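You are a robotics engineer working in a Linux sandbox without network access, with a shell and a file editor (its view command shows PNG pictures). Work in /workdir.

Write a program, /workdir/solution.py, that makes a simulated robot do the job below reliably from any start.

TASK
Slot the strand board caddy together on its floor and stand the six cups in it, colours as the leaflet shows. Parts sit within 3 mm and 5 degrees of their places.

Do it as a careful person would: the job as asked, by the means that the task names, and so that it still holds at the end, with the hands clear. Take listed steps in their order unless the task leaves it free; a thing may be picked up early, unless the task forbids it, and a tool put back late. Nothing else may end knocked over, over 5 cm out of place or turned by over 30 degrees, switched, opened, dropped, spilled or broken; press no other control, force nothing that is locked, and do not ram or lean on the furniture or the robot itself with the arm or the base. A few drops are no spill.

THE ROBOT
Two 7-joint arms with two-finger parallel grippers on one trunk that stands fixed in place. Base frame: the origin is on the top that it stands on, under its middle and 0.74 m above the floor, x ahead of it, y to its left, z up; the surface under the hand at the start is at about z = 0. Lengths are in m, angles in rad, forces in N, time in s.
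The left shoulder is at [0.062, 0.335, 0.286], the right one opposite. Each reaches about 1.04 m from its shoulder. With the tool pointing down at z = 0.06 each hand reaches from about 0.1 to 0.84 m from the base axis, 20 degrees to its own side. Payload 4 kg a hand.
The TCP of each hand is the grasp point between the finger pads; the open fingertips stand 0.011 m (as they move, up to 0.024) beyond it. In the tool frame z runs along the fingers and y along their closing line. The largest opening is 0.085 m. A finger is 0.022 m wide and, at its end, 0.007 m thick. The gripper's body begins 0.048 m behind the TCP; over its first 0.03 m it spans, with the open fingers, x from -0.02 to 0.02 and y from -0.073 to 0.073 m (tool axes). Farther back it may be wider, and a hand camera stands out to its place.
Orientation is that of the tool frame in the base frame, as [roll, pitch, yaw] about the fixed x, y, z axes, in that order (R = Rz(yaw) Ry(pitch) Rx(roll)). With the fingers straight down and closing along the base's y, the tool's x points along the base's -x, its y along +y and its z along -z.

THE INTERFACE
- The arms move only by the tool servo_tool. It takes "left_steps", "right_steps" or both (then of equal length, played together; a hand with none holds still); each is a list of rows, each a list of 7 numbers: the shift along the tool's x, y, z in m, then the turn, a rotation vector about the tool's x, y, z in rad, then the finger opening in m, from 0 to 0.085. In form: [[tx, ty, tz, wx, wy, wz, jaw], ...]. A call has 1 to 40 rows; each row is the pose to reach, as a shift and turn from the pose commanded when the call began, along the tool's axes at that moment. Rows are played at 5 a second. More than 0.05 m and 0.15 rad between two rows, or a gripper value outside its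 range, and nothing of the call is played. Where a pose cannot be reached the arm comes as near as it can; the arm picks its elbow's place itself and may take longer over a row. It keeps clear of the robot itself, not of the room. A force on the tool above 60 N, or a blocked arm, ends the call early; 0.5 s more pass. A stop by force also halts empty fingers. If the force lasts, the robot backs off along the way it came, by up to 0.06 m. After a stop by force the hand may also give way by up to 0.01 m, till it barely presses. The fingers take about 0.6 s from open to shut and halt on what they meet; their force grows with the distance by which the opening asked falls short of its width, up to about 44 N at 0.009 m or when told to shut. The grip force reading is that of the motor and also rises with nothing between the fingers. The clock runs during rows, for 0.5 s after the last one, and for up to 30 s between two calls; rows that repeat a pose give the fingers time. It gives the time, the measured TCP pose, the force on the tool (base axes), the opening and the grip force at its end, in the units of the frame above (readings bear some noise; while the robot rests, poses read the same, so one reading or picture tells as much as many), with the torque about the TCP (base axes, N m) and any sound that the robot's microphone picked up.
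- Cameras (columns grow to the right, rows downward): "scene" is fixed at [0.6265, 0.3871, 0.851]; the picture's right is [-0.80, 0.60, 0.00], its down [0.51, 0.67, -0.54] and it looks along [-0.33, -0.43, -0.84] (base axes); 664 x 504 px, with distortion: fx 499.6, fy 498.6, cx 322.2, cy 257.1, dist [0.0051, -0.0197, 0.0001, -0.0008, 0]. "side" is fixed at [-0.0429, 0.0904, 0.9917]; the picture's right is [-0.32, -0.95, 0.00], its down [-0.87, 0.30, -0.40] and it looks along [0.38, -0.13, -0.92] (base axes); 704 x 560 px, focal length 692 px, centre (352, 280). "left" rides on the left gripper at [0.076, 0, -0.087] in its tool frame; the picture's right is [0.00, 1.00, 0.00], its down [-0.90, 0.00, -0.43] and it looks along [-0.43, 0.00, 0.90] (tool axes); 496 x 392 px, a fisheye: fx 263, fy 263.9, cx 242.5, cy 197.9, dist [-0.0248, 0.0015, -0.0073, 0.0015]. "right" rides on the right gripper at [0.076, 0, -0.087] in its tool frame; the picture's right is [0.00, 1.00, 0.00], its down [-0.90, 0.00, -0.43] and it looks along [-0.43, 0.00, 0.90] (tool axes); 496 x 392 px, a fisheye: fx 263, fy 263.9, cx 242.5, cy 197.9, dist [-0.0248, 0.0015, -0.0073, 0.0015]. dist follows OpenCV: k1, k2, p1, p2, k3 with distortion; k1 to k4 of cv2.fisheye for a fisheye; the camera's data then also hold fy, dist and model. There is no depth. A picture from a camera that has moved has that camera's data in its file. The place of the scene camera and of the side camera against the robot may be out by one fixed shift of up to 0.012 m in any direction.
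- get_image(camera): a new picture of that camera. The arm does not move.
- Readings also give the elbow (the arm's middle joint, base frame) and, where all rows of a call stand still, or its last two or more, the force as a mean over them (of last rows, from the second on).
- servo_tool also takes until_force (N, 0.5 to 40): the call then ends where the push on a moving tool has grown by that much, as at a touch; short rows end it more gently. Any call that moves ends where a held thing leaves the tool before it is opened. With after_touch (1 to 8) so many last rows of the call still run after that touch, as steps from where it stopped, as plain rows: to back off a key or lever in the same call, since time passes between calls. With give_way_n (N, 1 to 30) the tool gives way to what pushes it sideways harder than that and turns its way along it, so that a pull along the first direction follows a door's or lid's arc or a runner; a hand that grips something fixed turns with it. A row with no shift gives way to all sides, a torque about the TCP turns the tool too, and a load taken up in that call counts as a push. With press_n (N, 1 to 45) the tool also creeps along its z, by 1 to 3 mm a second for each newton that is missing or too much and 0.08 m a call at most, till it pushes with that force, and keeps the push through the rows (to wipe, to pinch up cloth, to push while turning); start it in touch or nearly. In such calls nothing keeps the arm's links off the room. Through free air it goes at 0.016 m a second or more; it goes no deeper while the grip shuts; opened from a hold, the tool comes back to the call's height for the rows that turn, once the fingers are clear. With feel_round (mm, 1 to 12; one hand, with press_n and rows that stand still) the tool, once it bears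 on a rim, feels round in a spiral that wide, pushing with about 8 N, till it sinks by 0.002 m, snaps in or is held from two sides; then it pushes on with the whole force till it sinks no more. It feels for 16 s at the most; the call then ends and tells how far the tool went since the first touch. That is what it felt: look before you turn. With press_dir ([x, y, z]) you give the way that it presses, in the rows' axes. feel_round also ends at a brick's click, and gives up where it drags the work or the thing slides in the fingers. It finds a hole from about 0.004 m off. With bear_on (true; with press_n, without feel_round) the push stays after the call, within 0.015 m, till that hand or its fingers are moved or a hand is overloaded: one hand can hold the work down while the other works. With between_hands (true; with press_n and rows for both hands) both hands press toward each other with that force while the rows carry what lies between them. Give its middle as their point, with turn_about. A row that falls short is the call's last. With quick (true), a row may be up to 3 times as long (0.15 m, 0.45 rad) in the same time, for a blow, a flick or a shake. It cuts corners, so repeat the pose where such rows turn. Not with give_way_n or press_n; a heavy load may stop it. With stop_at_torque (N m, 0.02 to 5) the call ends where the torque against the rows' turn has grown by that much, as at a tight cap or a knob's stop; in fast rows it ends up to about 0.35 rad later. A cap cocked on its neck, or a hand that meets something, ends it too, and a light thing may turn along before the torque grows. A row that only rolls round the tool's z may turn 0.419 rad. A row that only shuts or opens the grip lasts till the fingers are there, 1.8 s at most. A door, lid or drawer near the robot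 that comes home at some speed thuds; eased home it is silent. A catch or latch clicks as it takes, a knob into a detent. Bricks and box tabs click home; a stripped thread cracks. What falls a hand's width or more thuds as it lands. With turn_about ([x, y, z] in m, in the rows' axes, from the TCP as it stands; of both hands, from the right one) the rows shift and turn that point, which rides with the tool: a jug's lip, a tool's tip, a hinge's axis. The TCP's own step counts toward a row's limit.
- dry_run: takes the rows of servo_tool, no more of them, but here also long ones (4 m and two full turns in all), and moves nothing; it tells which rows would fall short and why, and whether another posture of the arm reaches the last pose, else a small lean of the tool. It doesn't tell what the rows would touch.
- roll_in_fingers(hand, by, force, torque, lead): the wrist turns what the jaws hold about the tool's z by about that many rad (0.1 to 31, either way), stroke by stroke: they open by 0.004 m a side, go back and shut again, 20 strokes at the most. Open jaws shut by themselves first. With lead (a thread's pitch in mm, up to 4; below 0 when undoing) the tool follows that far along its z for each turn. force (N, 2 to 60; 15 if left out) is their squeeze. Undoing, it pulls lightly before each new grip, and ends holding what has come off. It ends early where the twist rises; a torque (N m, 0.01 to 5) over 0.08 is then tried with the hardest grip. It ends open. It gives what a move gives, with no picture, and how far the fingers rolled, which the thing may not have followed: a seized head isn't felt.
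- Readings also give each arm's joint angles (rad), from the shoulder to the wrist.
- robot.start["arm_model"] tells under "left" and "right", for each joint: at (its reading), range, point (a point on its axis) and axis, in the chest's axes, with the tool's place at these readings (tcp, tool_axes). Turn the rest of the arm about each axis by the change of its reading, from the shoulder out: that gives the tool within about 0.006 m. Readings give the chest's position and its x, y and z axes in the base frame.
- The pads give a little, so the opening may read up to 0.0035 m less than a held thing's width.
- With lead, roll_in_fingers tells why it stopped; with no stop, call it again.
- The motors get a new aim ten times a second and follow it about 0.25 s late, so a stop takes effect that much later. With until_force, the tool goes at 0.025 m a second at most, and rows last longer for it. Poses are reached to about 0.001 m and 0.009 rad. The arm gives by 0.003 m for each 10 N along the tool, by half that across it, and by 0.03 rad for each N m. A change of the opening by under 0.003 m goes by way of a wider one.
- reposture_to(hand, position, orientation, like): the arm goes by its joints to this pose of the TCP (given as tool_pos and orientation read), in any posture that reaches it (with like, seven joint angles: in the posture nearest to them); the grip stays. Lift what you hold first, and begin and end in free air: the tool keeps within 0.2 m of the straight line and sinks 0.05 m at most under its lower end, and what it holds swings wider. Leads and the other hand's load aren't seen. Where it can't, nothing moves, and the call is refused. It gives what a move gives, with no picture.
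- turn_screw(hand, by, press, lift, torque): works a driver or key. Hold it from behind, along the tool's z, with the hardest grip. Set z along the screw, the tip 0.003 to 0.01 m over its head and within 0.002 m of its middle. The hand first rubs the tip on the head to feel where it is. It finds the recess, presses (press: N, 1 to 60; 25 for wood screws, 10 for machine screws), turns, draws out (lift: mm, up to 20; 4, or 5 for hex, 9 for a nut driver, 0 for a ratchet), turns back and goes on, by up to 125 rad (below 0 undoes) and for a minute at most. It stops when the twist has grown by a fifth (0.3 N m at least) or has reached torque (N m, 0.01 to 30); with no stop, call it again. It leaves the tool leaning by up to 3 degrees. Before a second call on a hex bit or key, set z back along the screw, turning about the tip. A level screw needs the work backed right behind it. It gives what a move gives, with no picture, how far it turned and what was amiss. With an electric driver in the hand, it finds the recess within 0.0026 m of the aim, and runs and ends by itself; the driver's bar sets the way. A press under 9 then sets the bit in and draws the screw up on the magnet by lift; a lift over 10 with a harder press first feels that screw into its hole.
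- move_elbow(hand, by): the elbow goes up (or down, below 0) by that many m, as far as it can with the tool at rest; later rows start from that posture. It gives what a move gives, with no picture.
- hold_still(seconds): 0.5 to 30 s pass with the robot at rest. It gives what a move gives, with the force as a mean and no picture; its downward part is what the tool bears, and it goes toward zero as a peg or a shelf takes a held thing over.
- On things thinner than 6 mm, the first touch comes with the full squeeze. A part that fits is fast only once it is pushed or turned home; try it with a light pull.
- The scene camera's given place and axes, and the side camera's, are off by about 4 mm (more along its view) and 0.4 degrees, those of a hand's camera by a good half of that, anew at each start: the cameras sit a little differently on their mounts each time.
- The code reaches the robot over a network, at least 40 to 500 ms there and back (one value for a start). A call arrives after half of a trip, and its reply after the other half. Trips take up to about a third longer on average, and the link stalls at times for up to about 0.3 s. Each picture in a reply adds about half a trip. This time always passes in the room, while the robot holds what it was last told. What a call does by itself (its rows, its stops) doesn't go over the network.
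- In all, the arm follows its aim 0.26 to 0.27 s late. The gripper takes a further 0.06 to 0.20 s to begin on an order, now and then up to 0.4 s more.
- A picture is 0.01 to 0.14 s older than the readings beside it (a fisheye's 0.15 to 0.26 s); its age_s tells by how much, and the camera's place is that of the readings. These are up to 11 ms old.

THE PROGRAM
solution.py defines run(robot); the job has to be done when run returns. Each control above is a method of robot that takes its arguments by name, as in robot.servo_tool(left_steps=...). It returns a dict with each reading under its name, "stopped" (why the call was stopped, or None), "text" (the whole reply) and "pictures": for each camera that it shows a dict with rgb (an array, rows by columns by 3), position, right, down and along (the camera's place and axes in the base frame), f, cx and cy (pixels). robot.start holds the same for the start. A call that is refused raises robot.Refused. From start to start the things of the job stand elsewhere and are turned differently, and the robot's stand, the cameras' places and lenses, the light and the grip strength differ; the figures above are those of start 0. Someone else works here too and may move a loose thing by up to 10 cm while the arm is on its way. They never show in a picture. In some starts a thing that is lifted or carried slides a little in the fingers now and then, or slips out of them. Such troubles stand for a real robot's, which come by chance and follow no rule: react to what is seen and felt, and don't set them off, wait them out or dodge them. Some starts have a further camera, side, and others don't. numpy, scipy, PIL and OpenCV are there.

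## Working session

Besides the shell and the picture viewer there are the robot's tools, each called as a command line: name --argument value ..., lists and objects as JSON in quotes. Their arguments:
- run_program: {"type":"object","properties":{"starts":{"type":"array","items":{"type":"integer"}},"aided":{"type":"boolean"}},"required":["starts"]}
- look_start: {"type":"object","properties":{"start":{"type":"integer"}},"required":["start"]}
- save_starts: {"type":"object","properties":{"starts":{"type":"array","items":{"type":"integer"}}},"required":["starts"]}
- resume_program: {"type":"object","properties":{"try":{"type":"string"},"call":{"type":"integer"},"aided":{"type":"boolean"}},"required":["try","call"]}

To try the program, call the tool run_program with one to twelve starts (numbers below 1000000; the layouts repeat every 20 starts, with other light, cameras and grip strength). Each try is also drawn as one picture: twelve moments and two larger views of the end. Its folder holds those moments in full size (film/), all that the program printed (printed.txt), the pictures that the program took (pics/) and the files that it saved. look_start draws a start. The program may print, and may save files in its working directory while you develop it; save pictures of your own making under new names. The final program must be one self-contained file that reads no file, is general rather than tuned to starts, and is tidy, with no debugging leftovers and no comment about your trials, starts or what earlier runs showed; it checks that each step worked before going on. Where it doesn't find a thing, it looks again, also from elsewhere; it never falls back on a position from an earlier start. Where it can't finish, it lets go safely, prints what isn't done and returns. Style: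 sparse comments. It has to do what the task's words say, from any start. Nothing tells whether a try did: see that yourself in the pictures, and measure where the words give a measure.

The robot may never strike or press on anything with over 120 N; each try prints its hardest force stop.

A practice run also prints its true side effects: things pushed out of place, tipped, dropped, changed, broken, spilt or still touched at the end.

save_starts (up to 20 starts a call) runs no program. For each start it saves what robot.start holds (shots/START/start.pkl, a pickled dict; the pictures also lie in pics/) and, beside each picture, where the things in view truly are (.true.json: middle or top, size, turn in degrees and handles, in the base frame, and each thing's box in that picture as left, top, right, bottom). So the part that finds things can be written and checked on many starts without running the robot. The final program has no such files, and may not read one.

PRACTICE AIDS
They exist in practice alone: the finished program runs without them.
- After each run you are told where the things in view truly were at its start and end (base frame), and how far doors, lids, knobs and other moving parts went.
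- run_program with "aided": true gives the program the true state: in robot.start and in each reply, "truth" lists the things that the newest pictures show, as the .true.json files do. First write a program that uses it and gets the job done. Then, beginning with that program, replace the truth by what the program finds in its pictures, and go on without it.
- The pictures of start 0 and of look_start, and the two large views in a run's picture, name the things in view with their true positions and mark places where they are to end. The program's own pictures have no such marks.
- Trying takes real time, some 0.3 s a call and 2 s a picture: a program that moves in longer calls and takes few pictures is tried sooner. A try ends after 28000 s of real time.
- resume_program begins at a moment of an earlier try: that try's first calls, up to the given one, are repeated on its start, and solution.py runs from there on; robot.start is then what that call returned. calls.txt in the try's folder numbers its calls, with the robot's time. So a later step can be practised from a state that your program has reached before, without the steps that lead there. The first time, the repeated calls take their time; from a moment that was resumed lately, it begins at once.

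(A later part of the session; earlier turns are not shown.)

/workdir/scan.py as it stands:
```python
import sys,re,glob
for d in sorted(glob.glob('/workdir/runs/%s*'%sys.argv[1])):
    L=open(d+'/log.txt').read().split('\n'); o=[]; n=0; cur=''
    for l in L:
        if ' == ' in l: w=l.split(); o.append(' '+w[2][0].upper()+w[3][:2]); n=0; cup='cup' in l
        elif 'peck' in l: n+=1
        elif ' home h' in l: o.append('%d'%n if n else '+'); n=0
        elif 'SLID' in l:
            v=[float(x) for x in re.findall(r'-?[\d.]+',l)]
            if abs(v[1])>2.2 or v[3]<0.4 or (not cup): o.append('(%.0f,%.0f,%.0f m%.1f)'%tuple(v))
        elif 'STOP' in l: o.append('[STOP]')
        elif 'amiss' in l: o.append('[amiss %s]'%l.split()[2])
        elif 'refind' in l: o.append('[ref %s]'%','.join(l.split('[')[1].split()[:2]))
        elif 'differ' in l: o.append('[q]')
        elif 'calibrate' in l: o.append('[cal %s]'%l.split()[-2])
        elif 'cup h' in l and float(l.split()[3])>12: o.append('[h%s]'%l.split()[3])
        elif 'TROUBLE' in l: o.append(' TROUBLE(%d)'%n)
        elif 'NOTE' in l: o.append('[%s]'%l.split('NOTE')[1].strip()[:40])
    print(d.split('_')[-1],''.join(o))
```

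run_program --starts '[12,0,2,3]'

```text
start 12: the program ran to its end; ended at 1220 s after 417 calls; force stops 0; side effects: cd blue1 on the floor; picture: runs/018_start12/film.png
truly, at the start (base frame, m): caddy floor middle [0.157, -0.149, 0.006], turned 178.0 degrees; caddy side middle [0.148, 0.085, 0.034], turned -75.0 degrees; caddy side middle [0.252, 0.113, 0.034], turned -75.0 degrees; cross board middle [0.183, 0.094, 0.028], turned -75.0 degrees; cross board middle [0.218, 0.104, 0.028], turned -75.0 degrees; cross board middle [0.287, 0.122, 0.028], turned -75.0 degrees; cross board middle [0.322, 0.132, 0.028], turned -75.0 degrees; handle board middle [0.357, 0.141, 0.066], turned -75.0 degrees; red parts cup middle [0.39, -0.15, 0.031], turned 149.0 degrees; red parts cup middle [0.411, -0.38, 0.031], turned -27.0 degrees; yellow parts cup middle [0.165, -0.344, 0.031], turned -99.0 degrees; yellow parts cup middle [0.38, -0.55, 0.031], turned 0.0 degrees; blue parts cup middle [0.174, -0.447, 0.031], turned 150.0 degrees; blue parts cup middle [0.275, -0.361, 0.031], turned -95.0 degrees; caddy leaflet middle [0.568, -0.115, 0.133], turned -92.0 degrees; spacer sleeve middle [0.285, -0.565, 0.011], turned -90.0 degrees
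truly, at the end (base frame, m): caddy floor middle [0.197, -0.151, 0.006], turned 178.0 degrees; caddy side middle [0.195, -0.213, 0.029], turned -2.0 degrees; caddy side middle [0.199, -0.087, 0.029], turned 178.0 degrees; cross board middle [0.166, -0.149, 0.034], turned -92.0 degrees; cross board middle [0.229, -0.151, 0.034], turned -92.0 degrees; cross board middle [0.292, -0.153, 0.034], turned -92.0 degrees; cross board middle [0.103, -0.147, 0.034], turned -92.0 degrees; handle board middle [0.198, -0.15, 0.072], turned -2.0 degrees; red parts cup middle [0.39, -0.15, 0.031], turned 149.0 degrees; red parts cup middle [0.411, -0.38, 0.031], turned -27.0 degrees; yellow parts cup middle [0.196, -0.183, 0.043], turned -92.0 degrees; yellow parts cup middle [0.198, -0.119, 0.043], turned 89.0 degrees; blue parts cup middle [0.174, -0.447, 0.031], turned 150.0 degrees; slotted board holder middle [0.252, 0.113, 0.011], turned -75.0 degrees
Stopped: the blue cup has fallen and is not to be seen.
Not in place: blue cup, red cup, red cup, blue cup.

start 0: the program ran to its end; ended at 1258 s after 463 calls; force stops 0; side effects: tw spacer1 was pushed out of place; picture: runs/018_start0/film.png
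truly, at the start (base frame, m): caddy floor middle [0.215, -0.099, 0.006], turned -10.0 degrees; caddy side middle [0.305, 0.167, 0.034], turned -87.0 degrees; caddy side middle [0.412, 0.173, 0.034], turned -87.0 degrees; cross board middle [0.341, 0.169, 0.028], turned -87.0 degrees; cross board middle [0.377, 0.171, 0.028], turned -87.0 degrees; cross board middle [0.448, 0.174, 0.028], turned -87.0 degrees; cross board middle [0.484, 0.176, 0.028], turned -87.0 degrees; handle board middle [0.52, 0.178, 0.066], turned -87.0 degrees; red parts cup middle [0.45, -0.012, 0.031], turned -160.0 degrees; red parts cup middle [0.352, -0.28, 0.031], turned -129.0 degrees; yellow parts cup middle [0.523, -0.374, 0.031], turned -163.0 degrees; yellow parts cup middle [0.297, -0.401, 0.031], turned -74.0 degrees; blue parts cup middle [0.502, -0.25, 0.031], turned 157.0 degrees; blue parts cup middle [0.413, -0.142, 0.031], turned -156.0 degrees; spacer sleeve middle [0.385, -0.465, 0.011], turned -90.0 degrees; spacer sleeve middle [0.33, -0.465, 0.011], turned -90.0 degrees
truly, at the end (base frame, m): caddy floor middle [0.219, -0.102, 0.006], turned -10.0 degrees; caddy side middle [0.23, -0.04, 0.029], turned -10.0 degrees; caddy side middle [0.208, -0.164, 0.029], turned 170.0 degrees; cross board middle [0.312, -0.118, 0.034], turned -100.0 degrees; cross board middle [0.25, -0.107, 0.034], turned -100.0 degrees; cross board middle [0.188, -0.096, 0.034], turned -100.0 degrees; cross board middle [0.126, -0.085, 0.034], turned -100.0 degrees; handle board middle [0.219, -0.102, 0.072], turned 170.0 degrees; red parts cup middle [0.153, -0.123, 0.043], turned 170.0 degrees; red parts cup middle [0.286, -0.082, 0.043], turned 80.0 degrees; yellow parts cup middle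 [0.225, -0.072, 0.043], turned -100.0 degrees; yellow parts cup middle [0.214, -0.134, 0.043], turned -100.0 degrees; blue parts cup middle [0.276, -0.143, 0.043], turned 170.0 degrees; blue parts cup middle [0.163, -0.061, 0.043], turned -100.0 degrees; flanged bush middle [0.25, -0.475, 0.015], turned -90.0 degrees; slotted board holder middle [0.412, 0.173, 0.011], turned -87.0 degrees
The caddy is together and the six cups stand in it.

start 2: the program ran to its end; ended at 1294 s after 444 calls; force stops 0; side effects: none; picture: runs/018_start2/film.png
truly, at the start (base frame, m): caddy floor middle [0.315, -0.15, 0.006], turned -90.0 degrees; caddy side middle [0.159, 0.162, 0.034], turned -87.0 degrees; caddy side middle [0.267, 0.168, 0.034], turned -87.0 degrees; cross board middle [0.195, 0.164, 0.028], turned -87.0 degrees; cross board middle [0.231, 0.166, 0.028], turned -87.0 degrees; cross board middle [0.303, 0.171, 0.028], turned -87.0 degrees; cross board middle [0.339, 0.173, 0.028], turned -87.0 degrees; handle board middle [0.375, 0.175, 0.066], turned -87.0 degrees; red parts cup middle [0.171, -0.203, 0.031], turned -60.0 degrees; red parts cup middle [0.254, -0.382, 0.031], turned -91.0 degrees; yellow parts cup middle [0.405, -0.523, 0.031], turned 57.0 degrees; yellow parts cup middle [0.268, -0.463, 0.031], turned -77.0 degrees; blue parts cup middle [0.444, -0.218, 0.031], turned 93.0 degrees; blue parts cup middle [0.457, -0.37, 0.031], turned -22.0 degrees; caddy leaflet middle [0.598, -0.088, 0.133], turned -92.0 degrees; slotted board holder middle [0.267, 0.168, 0.011], turned -87.0 degrees
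truly, at the end (base frame, m): caddy floor middle [0.315, -0.149, 0.006], turned -90.0 degrees; caddy side middle [0.252, -0.149, 0.029], turned -90.0 degrees; caddy side middle [0.378, -0.148, 0.029], turned -90.0 degrees; cross board middle [0.315, -0.117, 0.034], turned -180.0 degrees; cross board middle [0.315, -0.243, 0.034], turned -180.0 degrees; cross board middle [0.315, -0.18, 0.034], turned -180.0 degrees; cross board middle [0.314, -0.054, 0.034], turned -180.0 degrees; handle board middle [0.315, -0.148, 0.072], turned -90.0 degrees; red parts cup middle [0.284, -0.086, 0.043], turned 0.0 degrees; red parts cup middle [0.348, -0.212, 0.043], turned -90.0 degrees; yellow parts cup middle [0.346, -0.148, 0.043], turned 89.0 degrees; yellow parts cup middle [0.283, -0.149, 0.043], turned 0.0 degrees; blue parts cup middle [0.285, -0.212, 0.043], turned 90.0 degrees; blue parts cup middle [0.347, -0.086, 0.043], turned -90.0 degrees; caddy leaflet middle [0.598, -0.088, 0.133], turned -92.0 degrees; slotted board holder middle [0.267, 0.168, 0.011], turned -87.0 degrees
The caddy is together and the six cups stand in it.

start 3: the program ran to its end; ended at 1122 s after 313 calls; force stops 0; side effects: none; picture: runs/018_start3/film.png
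truly, at the start (base frame, m): caddy floor middle [0.415, -0.224, 0.006], turned -17.0 degrees; caddy side middle [0.148, 0.127, 0.034], turned -106.0 degrees; caddy side middle [0.252, 0.098, 0.034], turned -106.0 degrees; cross board middle [0.183, 0.117, 0.028], turned -106.0 degrees; cross board middle [0.217, 0.107, 0.028], turned -106.0 degrees; cross board middle [0.286, 0.088, 0.028], turned -106.0 degrees; cross board middle [0.321, 0.078, 0.028], turned -106.0 degrees; handle board middle [0.356, 0.068, 0.066], turned -106.0 degrees; red parts cup middle [0.209, -0.11, 0.031], turned 138.0 degrees; red parts cup middle [0.231, -0.394, 0.031], turned 144.0 degrees; yellow parts cup middle [0.352, -0.422, 0.031], turned 17.0 degrees; yellow parts cup middle [0.285, -0.517, 0.031], turned -168.0 degrees; blue parts cup middle [0.467, -0.387, 0.031], turned 89.0 degrees; blue parts cup middle [0.376, -0.538, 0.031], turned 132.0 degrees; spacer sleeve middle [0.385, -0.615, 0.011], turned -90.0 degrees; spacer sleeve middle [0.33, -0.615, 0.011], turned -90.0 degrees
truly, at the end (base frame, m): caddy floor middle [0.414, -0.224, 0.006], turned -16.0 degrees; caddy side middle [0.397, -0.285, 0.029], turned 164.0 degrees; caddy side middle [0.431, -0.164, 0.029], turned -16.0 degrees; cross board middle [0.444, -0.233, 0.034], turned -106.0 degrees; cross board middle [0.384, -0.216, 0.034], turned -106.0 degrees; cross board middle [0.323, -0.199, 0.034], turned -106.0 degrees; cross board middle [0.505, -0.251, 0.034], turned -106.0 degrees; handle board middle [0.414, -0.225, 0.072], turned 164.0 degrees; red parts cup middle [0.209, -0.11, 0.031], turned 138.0 degrees; red parts cup middle [0.231, -0.394, 0.031], turned 144.0 degrees; yellow parts cup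 middle [0.352, -0.422, 0.031], turned 17.0 degrees; yellow parts cup middle [0.449, 0.0, 0.025], turned -16.0 degrees; blue parts cup middle [0.467, -0.387, 0.031], turned 89.0 degrees; blue parts cup middle [0.376, -0.538, 0.031], turned 132.0 degrees; slotted board holder middle [0.251, 0.098, 0.011], turned -106.0 degrees; caddy leaflet middle [0.672, -0.235, 0.133], turned -88.0 degrees
Stopped: there is no way to the yellow cup.
Not in place: yellow cup, yellow cup, blue cup, red cup, red cup, blue cup.
```

```bash
cd /workdir; ls; wc -l src/*.py; python3 scan.py 018 | cut -c1-220 | head -80
```

```text
bak
base.py
build.sh
ck
dev_tail.py
dv.py
fake.py
fits.py
o1.txt
o2.txt
pecks.py
pics
runs
scan.py
shots
show_truth.py
solution.py
src
start0
t1.py
t10.py
t11.py
t12.py
t13.py
t14.py
t15.py
t16.py
t17.py
t18.py
t19.py
t2.py
t20.py
t21.py
t22.py
t23.py
t24.py
t25.py
t26.py
t27.py
t28.py
t29.py
t3.py
t30.py
t31.py
t32.py
t33.py
t34.py
t35.py
t36.py
t37.py
t38.py
t39.py
t4.py
t40.py
t41.py
t42.py
t5.py
t6.py
t7.py
t8.py
t9.py
v
vis.py
x1.py
x2.py
x3.py
x4.py
x5.py
x6.py
x7.py
   312 src/a_geom.py
   226 src/b_vision.py
    43 src/b_z_grain.py
   195 src/c_find.py
   163 src/c_z_fallen.py
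   224 src/d_motion.py
   132 src/e_driver.py
   194 src/f_watch.py
   288 src/g_plan.py
   428 src/h_job.py
  2205 total
start0 [cal 0.96][cal 0.97] Lsi1 Lsi1 Lcr[dropped cross board 12 13 [ 311.1 -119.7][recover the cross board slipped out of t][found cross board 1.39 [313. -97.  64.] ] Lcr1 Lcr1 Lcr(0,2,0 m0.8)1 Lha1 Lcr(0,2,0 m0.8)1 LhaTraceback (most recent call last):
  File "/workdir/scan.py", line 16, in <module>
    elif 'cup h' in l and float(l.split()[3])>12: o.append('[h%s]'%l.split()[3])
                          ~~~~~^^^^^^^^^^^^^^
ValueError: could not convert string to float: 'blue'
```

```bash
cd /workdir; cat src/h_job.py
```

```text
# ---------------------------------------------------------------- handling

def steps(start, goal, step):
    n = int(np.ceil(apart(start, goal)[0] / step))
    return [blend(start, goal)(f) for f in np.linspace(0, 1, n + 1)[1:]]


class Handler(Planner):
    """Takes things and puts them in place."""
    chance = np.random.default_rng(1)

    def come_near(self, move):
        """Bring the open hand to just short of its grip; False if the thing is not as the plan expects."""
        arm, body, jaw = move.arm, move.body, move.grip.jaw
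        if not self.travel(arm, move.short_of_grip(LIFT), jaw):
            raise Trouble(f'there is no way to the {body}')
        if body.astray:
            if self.look_round(arm, body, move.short_of_grip(LIFT), jaw):
                return self.travel(arm, move.short_of_grip(LIFT), jaw)
            if body.parent is None:
                self.find_fallen(arm, body, [body.middle])
            return False
        if not self.look(arm, body.parent or body, ROUGH):
            return False
        if self.play(arm, straight(arm.aim, move.short_of_grip(0.04), 0.015), rest=3) or not self.look(arm, body.parent or body):
            self.rise(arm, 0.04)
            return False
        self.trim(arm, 0.7)
        return True

    def pick(self, move):
        """Take the thing, also from the other hand; False if that did not work."""
        arm, body, grip, giver = move.arm, move.body, move.grip, self.other(move.arm)
        if not self.come_near(move):
            return False
        bend, pick = move.short_of_grip(0.036), move.short_of_grip(0)
        back = unit(bend[:3, 3] - pick[:3, 3])
        self.play(arm, steps(arm.aim, bend, 0.004) + steps(bend, pick, 0.004), rest=1, until_force=7)
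        LOG('down', arm, pick, None)
        if (arm.pose - pick)[:3, 3] @ back < 0.004:
            self.set_jaw(arm, 0.0)
        LOG('shut', arm, pick, None)
        if not max(grip.width - 0.004, 0.6 * grip.width) < arm.opening < grip.width + 0.003:
            self.mishaps.append((arm, body, grip))
            self.set_jaw(arm, grip.jaw)
            self.rise(arm, LIFT, back)
            return False
        way = [] if giver.held else self.lift_off(move, self.room(arm, body), arm.aim)
        off = twist(inv(arm.pose) @ body.pose @ grip.pose) * (1, 0, 1, 0, 1, 0)
        body.parent, body.local = arm, frame(off[:3], off[3:]) @ inv(grip.pose)
        arm.held, arm.grip, arm.grain = body, grip, None
        if giver.held:
            giver.held = None
            self.set_jaw(giver, giver.grip.jaw)
            self.rise(giver, 0.07, -giver.aim[:3, 2])
        if body.kind != 'cup' and grip in GRIPS[body.kind]:
            self.mark_held(arm)
        self.play(arm, way, rest=2)
        LOG('lifted', arm, raised(pick, LIFT), None)
        return True

    def mark_held(self, arm):
        view, body = self.view(arm.name), arm.held
        fit = Fit([view], [body], self.things, {body: (0.001, 0.0004, 0, 0, 0, 0.003)}, FINE)
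        LOG('look', arm, view, fit)
        if fit.agreement()[0] < 0.7:
            fit.undo()
        arm.grain = Grain(view, body)

    @staticmethod
    def height(move):
        return move.body.pose[2, 3] - move.place.pose(0)[2, 3]

    @staticmethod
    def goal(move, height, offset=(0, 0, 0)):
        return move.place.pose(move.turn, flat(*offset, height)) @ inv(move.body.local)

    def rub(self, move, size):
        """Slide the board about on the rim under a light push, so that it drops in where it fits."""
        arm = move.arm
        for phase in self.chance.uniform(0, 2 * np.pi, (4, 3)):
            offsets = size * np.sin(phase + np.outer(range(14), (0.4, 0.95, 0.6))) * (0.0016, 0.0012, 0.009)
            height = self.height(move)
            self.play(arm, [self.goal(move, height, offset) for offset in offsets], press_n=2.5, press_dir=(-arm.aim[2, :3]).tolist())
            arm.aim = raised(arm.aim, arm.pose[2, 3] - arm.aim[2, 3])
            LOG('say', '   rub h %.1f' % (1000 * self.height(move)), np.round(twist(inv(move.place.pose(move.turn)) @ move.body.pose)[[0, 1, 5]] * 1000, 1), np.round(arm.force, 1), np.round(arm.moment, 2))
            if self.height(move) < move.place.rim - 0.003:
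                return

    def enter(self, move):
        """Bring the board's joints in, never pushing hard enough to turn it in the fingers."""
        arm, body, place = move.arm, move.body, move.place
        for size in (1, 1.4, 1, 1.8, 1, 1.4, 2):
            held = body.local
            self.play(arm, steps(arm.aim, self.goal(move, place.entry + 0.004), 0.004), rest=2, until_force=7)
            self.trim(arm, 0.5)
            start = self.goal(move, self.height(move))
            self.play(arm, [start] + steps(start, self.goal(move, place.rim - 0.005), 0.0012), rest=1, until_force=3.5)
            LOG('say', '   peck at', np.round(twist(inv(place.pose(move.turn)) @ body.pose)[[0, 1, 5]] * 1000, 1), 'h %.1f' % (1000 * self.height(move)), np.round(arm.force, 1))
            if self.height(move) > place.rim - 0.003:
                self.rub(move, size)
            self.glance(arm, place.parent)
            if self.height(move) < place.rim - 0.003 and apart(held, body.local)[1] < 0.025:
                return True
            self.draw_out(move, 0.008)
            if not self.look(arm, place.parent):
                break
        return False

    def draw_out(self, move, clearance):
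        arm = move.arm
        self.trim(arm)
        self.play(arm, steps(arm.aim, raised(arm.aim, max(0.004, move.place.entry + clearance - self.height(move))), 0.003), rest=2)

    def push_home(self, move):
        arm = move.arm
        for force in (6, 10, 14):
            self.play(arm, steps(arm.aim, raised(arm.aim, -self.height(move) - 0.004), 0.002), rest=1, until_force=force)
            LOG('say', '   home h %.1f' % (1000 * self.height(move)), np.round(arm.force, 1), np.round(arm.moment, 2))
            if self.height(move) > 0.002:
                self.glance(arm, move.place.parent)
            if self.height(move) <= 0.002:
                return True
            self.trim(arm)
            self.play(arm, [arm.aim @ frame((x, y, -0.001)) for x, y in ((0.001, 0), (0, 0.001), (-0.001, 0), (0, -0.001), (0, 0))], rest=1)
        return False

    def lower(self, move):
        """Lower a cup into its cell, or a thing onto the table."""
        arm, place = move.arm, move.place
        for x, y in ((0, 0), (0, 0), (0.003, 0), (-0.003, 0), (0, 0.003), (0, -0.003)):
            top = self.goal(move, place.entry + 0.004, (x, y, 0))
            bottom = self.goal(move, -0.003, (x, y, 0))
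            bottom[2, 3] = max(bottom[2, 3], move.poses()[3][2, 3] - 0.002)
            self.play(arm, steps(arm.aim, top, 0.004) + steps(top, bottom, 0.003), rest=1, until_force=5)
            LOG('say', '   cup h %.1f' % (1000 * self.height(move)), np.round(arm.force, 1))
            if place.parent is None:
                return True
            if self.height(move) < 0.022:
                self.centre(move)
                return True
            self.play(arm, steps(arm.aim, raised(arm.aim, 0.015), 0.005), rest=2)
            self.glance(arm, place.parent)
        return False

    def centre(self, move):
        """Bring a cup to the very middle of its cell."""
        arm = move.arm
        self.glance(arm, move.place.parent)
        for _ in range(3):
            goal = self.goal(move, max(self.height(move), 0.001))
            LOG('say', '   centre', mm(inv(goal) @ arm.pose), np.round(arm.force, 1))
            if np.linalg.norm((move.body.pose - move.place.pose(0))[:2, 3]) < 0.0006:
                return
            self.trim(arm)
            self.play(arm, [goal], rest=2, until_force=4)

    def let_go(self, move):
        arm, body, place = move.arm, move.body, move.place
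        body.put(place.pose(move.turn), place.parent)
        body.astray, arm.held = place.parent is None and (body.kind != 'cup' or place.lie[2, 2] < 0.9), None
        self.set_jaw(arm, move.grip.jaw)
        self.rise(arm, 0.06)

    def put(self, move):
        arm, body, place = move.arm, move.body, move.place
        for _ in range(4):
            if not self.travel(arm, place.hover(move.turn) @ inv(body.local)):
                raise Trouble(f'there is no way to the place of the {body}')
            if place.parent is None or self.look(arm, place.parent, ROUGH):
                break
        else:
            raise Trouble(f'the place of the {body} is not to be seen')
        if not (self.lower(move) if body.kind == 'cup' or place.parent is None else self.enter(move) and self.push_home(move)):
            self.draw_out(move, 0.03)
            raise Trouble(f'the {body} does not go in')
        if place.parent is self.floor and self.floor_shift is not None:
            self.slide_floor(move)
        self.let_go(move)

    def slide_floor(self, move):
        """Draw the floor along by the board that stands in it."""
        arm, start, way, self.floor_shift = move.arm, move.arm.pose, self.floor_shift, None
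        self.trim(arm)
        self.play(arm, steps(arm.aim, raised(way @ arm.aim, 0.002), 0.003), rest=2, until_force=10)
        self.floor.local = shift(*(arm.pose - start)[:2, 3]) @ self.floor.local
        LOG('say', 'NOTE slid', mm(inv(start) @ arm.pose), np.round(arm.force, 1))
        self.glance(arm, self.floor)
        self.push_home(move)

    def set_down(self, arm):
        """Put what the hand holds on the table, or else back in the rack."""
        body, room = arm.held, self.room(arm)
        rolls = sorted(np.arange(4) * np.pi / 2, key=lambda roll: (lying(body.kind, roll) @ inv(body.local))[2, 2])
        places = self.table_places(body, 0 if arm.grip in GRIPS[body.kind] else rolls[0]) + self.stations(body) * (arm.grain is not None)
        load = apply(body.local, body.shape.skin)
        for place, turn in itertools.product(places, body.turns):
            move = Move(arm, body, arm.grip, place, turn)
            hover, put = move.poses()[2:]
            way = np.isfinite(move.cost((2, 3))) and room.route(arm, arm.joints, arm.aim, hover, arm.opening, load)
            if way and room.trace(arm, way[1], straight(hover, put), arm.grip.jaw, 0.001) is not None:
                return self.put(move)
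        raise Trouble(f'there is no room to set the {body} down')

    def carry_out(self, moves):
        """Make one move, or two with a hand-over between them; False if the thing was not taken."""
        first, last = moves[0], moves[-1]
        for move in moves: LOG('say', '==', move.arm.name, str(move.body), mm(move.grip.pose), 'to', mm(move.place.pose(move.turn)), 'w', move.grip.width)
        self.take_arm(first.arm)
        if not self.pick(first):
            return False
        if last is not first:
            if not self.travel(first.arm, first.poses()[3]):
                raise Trouble(f'there is no way to hand the {first.body} over')
            self.unpark(last.arm)
            if not (self.pick(last) or self.pick(last)):
                raise Trouble(f'the {last.arm.name} hand cannot take the {first.body} over')
            self.take_arm(last.arm)
        self.put(last)
        if not last.body.astray:
            self.look(last.arm, last.place.parent or last.body)
        return True

    def recover(self, trouble):
        """Free the hands after a mishap, and find what has fallen."""
        LOG('say', 'NOTE recover', trouble)
        if not isinstance(trouble, Lost):
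            arm = next((arm for arm in self.arms if arm.held), self.active)
            try:
                self.rise(arm, 0.03)
                if arm.held:
                    self.take_arm(arm)
                    self.set_down(arm)
                return
            except Lost as lost:
                trouble = lost
        arm = trouble.arm
        body, arm.held = arm.held, None
        self.things.remove(body)
        self.rise(arm, 0.07)
        self.find_fallen(arm, body, trouble.spots)


# ---------------------------------------------------------------- the job

ALLOWED = np.array([0.003, np.radians(5)])
CUP_PLAY, BOARD_PLAY = (0.002, 0.002, 0.0005, 0.01, 0.01, 0.05), (0.001, 0.0005, 0.003, 0.01, 0.02, 0.005)


class Job(Handler):
    def __init__(self, robot):
        super().__init__(robot)
        self.stages, self.placed = [], {}

    @property
    def done(self):
        return {part: place for part, place in self.placed.items() if part.parent is self.floor}

    def lay_out(self):
        """The leaflet's steps: kind, colour and places."""
        floor = self.floor
        self.stages = [('side', 'wood', [Place(floor, shift(0, y, 0), TAB) for y in (-PITCH, PITCH)]),
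                      ('cross', 'wood', [Place(floor, flat(x * PITCH, 0, np.pi / 2), WALL, WALL / 2) for x in (-1.5, -0.5, 0.5, 1.5)]),
                      ('handle', 'wood', [Place(floor, np.eye(4), WALL, WALL / 2)])]
        for column, (row, side) in itertools.product((1, 0, 2), enumerate((1, -1))):
            place = Place(floor, shift((column - 1) * PITCH, side * PITCH / 2, 0), WALL, aside=side * 0.005)
            self.stages.append(('cup', self.found.pattern[3 * row + column], [place]))

    def cells_in_reach(self, way):
        """Whether, with the floor shifted so, a hand could bring a cup into each cell with room to spare."""
        floor = Body('floor', way @ self.floor.pose)
        parts = [Body(kind, place.local, floor) for kind, _, places in self.stages for place in places]
        scene = [b for b in self.things if b.kind in ('foot', 'rack', 'leaflet')] + [floor]
        for i, cup in list(enumerate(parts))[-6:]:
            place = Place(floor, cup.local, WALL, aside=0.005 * np.sign(cup.local[1, 3]))
            for arm in self.arms:
                links = [(a, b, radius + 0.007) for a, b, radius in self.other(arm).capsules(self.other(arm).park_joints)]
                if self.way_in(arm, cup, GRIPS['cup'], [place], Room(scene + parts[:i], links, self.walls, True)):
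                    break
            else:
                return False
        return True

    def make_room(self):
        """If the floor lies too near the robot, choose a small shift for it over bare table."""
        if self.cells_in_reach(np.eye(4)):
            return
        room, outline = Room([b for b in self.things if b is not self.floor], [], self.walls), apply(self.floor.pose, self.floor.shape.skin)
        for angle in (0, 0.6, -0.6, 1.2, -1.2, 1.8, -1.8, np.pi):
            way = shift(0.038 * np.cos(angle), 0.038 * np.sin(angle))
            points = apply(way, outline) + (0, 0, 0.012)
            if room.gap(points, 0.02) > 0.01 and min(self.found.bare_round(*p[:2]) for p in points) > 0.01 and self.cells_in_reach(way):
                self.floor_shift = way
                return

    def transfer(self, bodies, places):
        """Bring one of the things to one of the places; gives the move, or None if none is possible."""
        trouble = Trouble(f'the {bodies[0]} cannot be brought to its place')
        for _ in range(10):
            astray = [body for body in bodies if body.astray]
            moves = self.plan_retrieval(astray[0], places) if astray else [self.plan(bodies, places)]
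            if moves[0] is None:
                return None
            try:
                if self.carry_out(moves) and moves[-1].place in places:
                    return moves[-1]
            except Trouble as mishap:
                trouble = mishap
                self.mishaps += [(move.arm, move.body, move.grip) for move in moves]
                self.recover(mishap)
        raise trouble

    def fill(self, kind, colour, places):
        for _ in range(12):
            free = [place for place in places if place not in self.done.values()]
            if not free:
                return
            bodies = [b for b in self.things if (b.kind, b.colour) == (kind, colour) and b not in self.done]
            if move := self.transfer(bodies, free):
                self.placed[move.body] = move.place
                self.measure(move.arm, [self.latest], [move.body])
                self.touch_up(move.body, 0.65 if kind == 'cup' else 0.9)
            elif not (kind == 'cross' and self.shift_handle()) and not self.relay(bodies, free):
                break
        raise Trouble(f'no arm can bring the {bodies[0]} to its place')

    def misfit(self, part):
        """How far a part sits from its place, as a share of what is allowed."""
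        return np.max(part.off(self.placed[part].pose(0)) / ALLOWED)

    def touch_up(self, part, limit):
        for _ in range(2):
            if part in self.done and self.misfit(part) > limit and (move := self.transfer([part], [self.placed[part]])):
                self.measure(move.arm, [self.latest], [part])

    def measure(self, arm, views, parts):
        """See how parts sit in the caddy, and look for those that are not there."""
        plays = {part: CUP_PLAY if part.kind == 'cup' else BOARD_PLAY for part in parts}
        fit = Fit(views, self.family(self.floor), self.things, {self.floor: PLANAR, **plays}, FINE)
        LOG('look', arm, views, fit)
        for part in parts:
            share, sight = likeness(views, [part], self.things)
            LOG('say', '   seat', str(part), np.round(1000 * (part.middle - apply(self.placed[part].pose(0), part.shape.middle)), 1), 'at', np.round(1000 * part.middle, 1), 'off %.1f turn %.1f' % tuple(part.off(self.placed[part].pose(0)) * (1000, 57.3)), 'ag %.2f like %.2f %.2f' % (fit.agreement(part)[0], share, sight))
            if sight > 0.15 and (share < 0.5 or fit.agreement(part)[0] < 0.3):
                self.find_fallen(arm, part, [part.middle])
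                part.astray = self.misfit(part) > 2.5
                part.put(part.pose, None if part.astray else self.floor)
            elif part.kind != 'cup' and len(views) == 1 and self.misfit(part) < 0.9:
                part.local = fit.origin[part]

    def shift_handle(self):
        """The tall handle board keeps the hand off its neighbours in the rack."""
        handle = self.found.boards[-1]
        return handle.local[1, 3] > 0.1 and any(self.transfer([handle], [slot]) for slot in self.stations(handle))

    def relay(self, bodies, places):
        """Stand one of the things where it can be taken on from."""
        body = bodies[0]
        for station in self.stations(body):
            was = body.parent, body.local
            body.put(station.pose(0), station.parent)
            onward = self.plan([body], places)
            body.parent, body.local = was
            if onward and self.transfer(bodies, [station]):
                return True
        return False

    def inspect(self):
        """Look the caddy over from three sides."""
        arm = min(self.arms, key=lambda a: abs(np.linalg.norm(a.shoulder - self.floor.middle) - 0.5) + 0.1 * (a is not self.active))
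        self.take_arm(arm)
        goals = [self.over(arm, self.floor.middle, 0.2, yaw) @ shift(0.03) for yaw in (1.9, 0, -1.9)]
        views = [self.view(arm.name) for goal in goals if self.travel(arm, goal, 0.085)]
        if not (views and self.locate(views[0], self.floor)):
            raise Trouble('the caddy cannot be looked over')
        self.measure(arm, views, list(self.done))

    def assemble(self):
        self.survey()
        self.lay_out()
        self.make_room()
        boards, cups = self.stages[:3], self.stages[3:]
        for stage in boards:
            self.fill(*stage)
        self.inspect()
        if len(self.undone()) > len(cups):
            raise Trouble('the boards do not sit as they should')
        for _ in range(3):
            for stage in cups:
                self.fill(*stage)
            self.inspect()
            for part in self.done:
                if part.kind == 'cup':
                    self.touch_up(part, 0.85)
            if not self.undone():
                return

    def stand_back(self):
        """Let go of what is held, where it cannot fall far, and take the hands away."""
        for arm in sorted(self.arms, key=lambda a: a.pose[2, 3]):
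            if arm.held:
                with contextlib.suppress(Trouble, self.robot.Refused):
                    self.set_down(arm)
            if arm.held:
                arm.held = None
                self.play(arm, steps(arm.aim, raised(arm.aim, -arm.aim[2, 3]), 0.004), until_force=5)
                self.set_jaw(arm, arm.grip.jaw)
            self.rise(arm, max(0.0, 0.28 - arm.aim[2, 3]))

    def undone(self):
        good = [place for part, place in self.done.items() if self.misfit(part) <= 1]
        names = [str(Body(kind, None, colour=colour)) for kind, colour, places in self.stages for place in places if place not in good]
        return names if self.stages else ['all parts']


def run(robot):
    job = Job(robot)
    JOB[0] = job  # LOG
    try:
        job.assemble()
    except Exception as trouble:
        print(f'Stopped: {trouble}.')
        LOG('trouble', trouble)
    with contextlib.suppress(Trouble, robot.Refused):
        job.stand_back()
    print('Not in place: ' + ', '.join(job.undone()) + '.' if job.undone() else 'The caddy is together and the six cups stand in it.')
```

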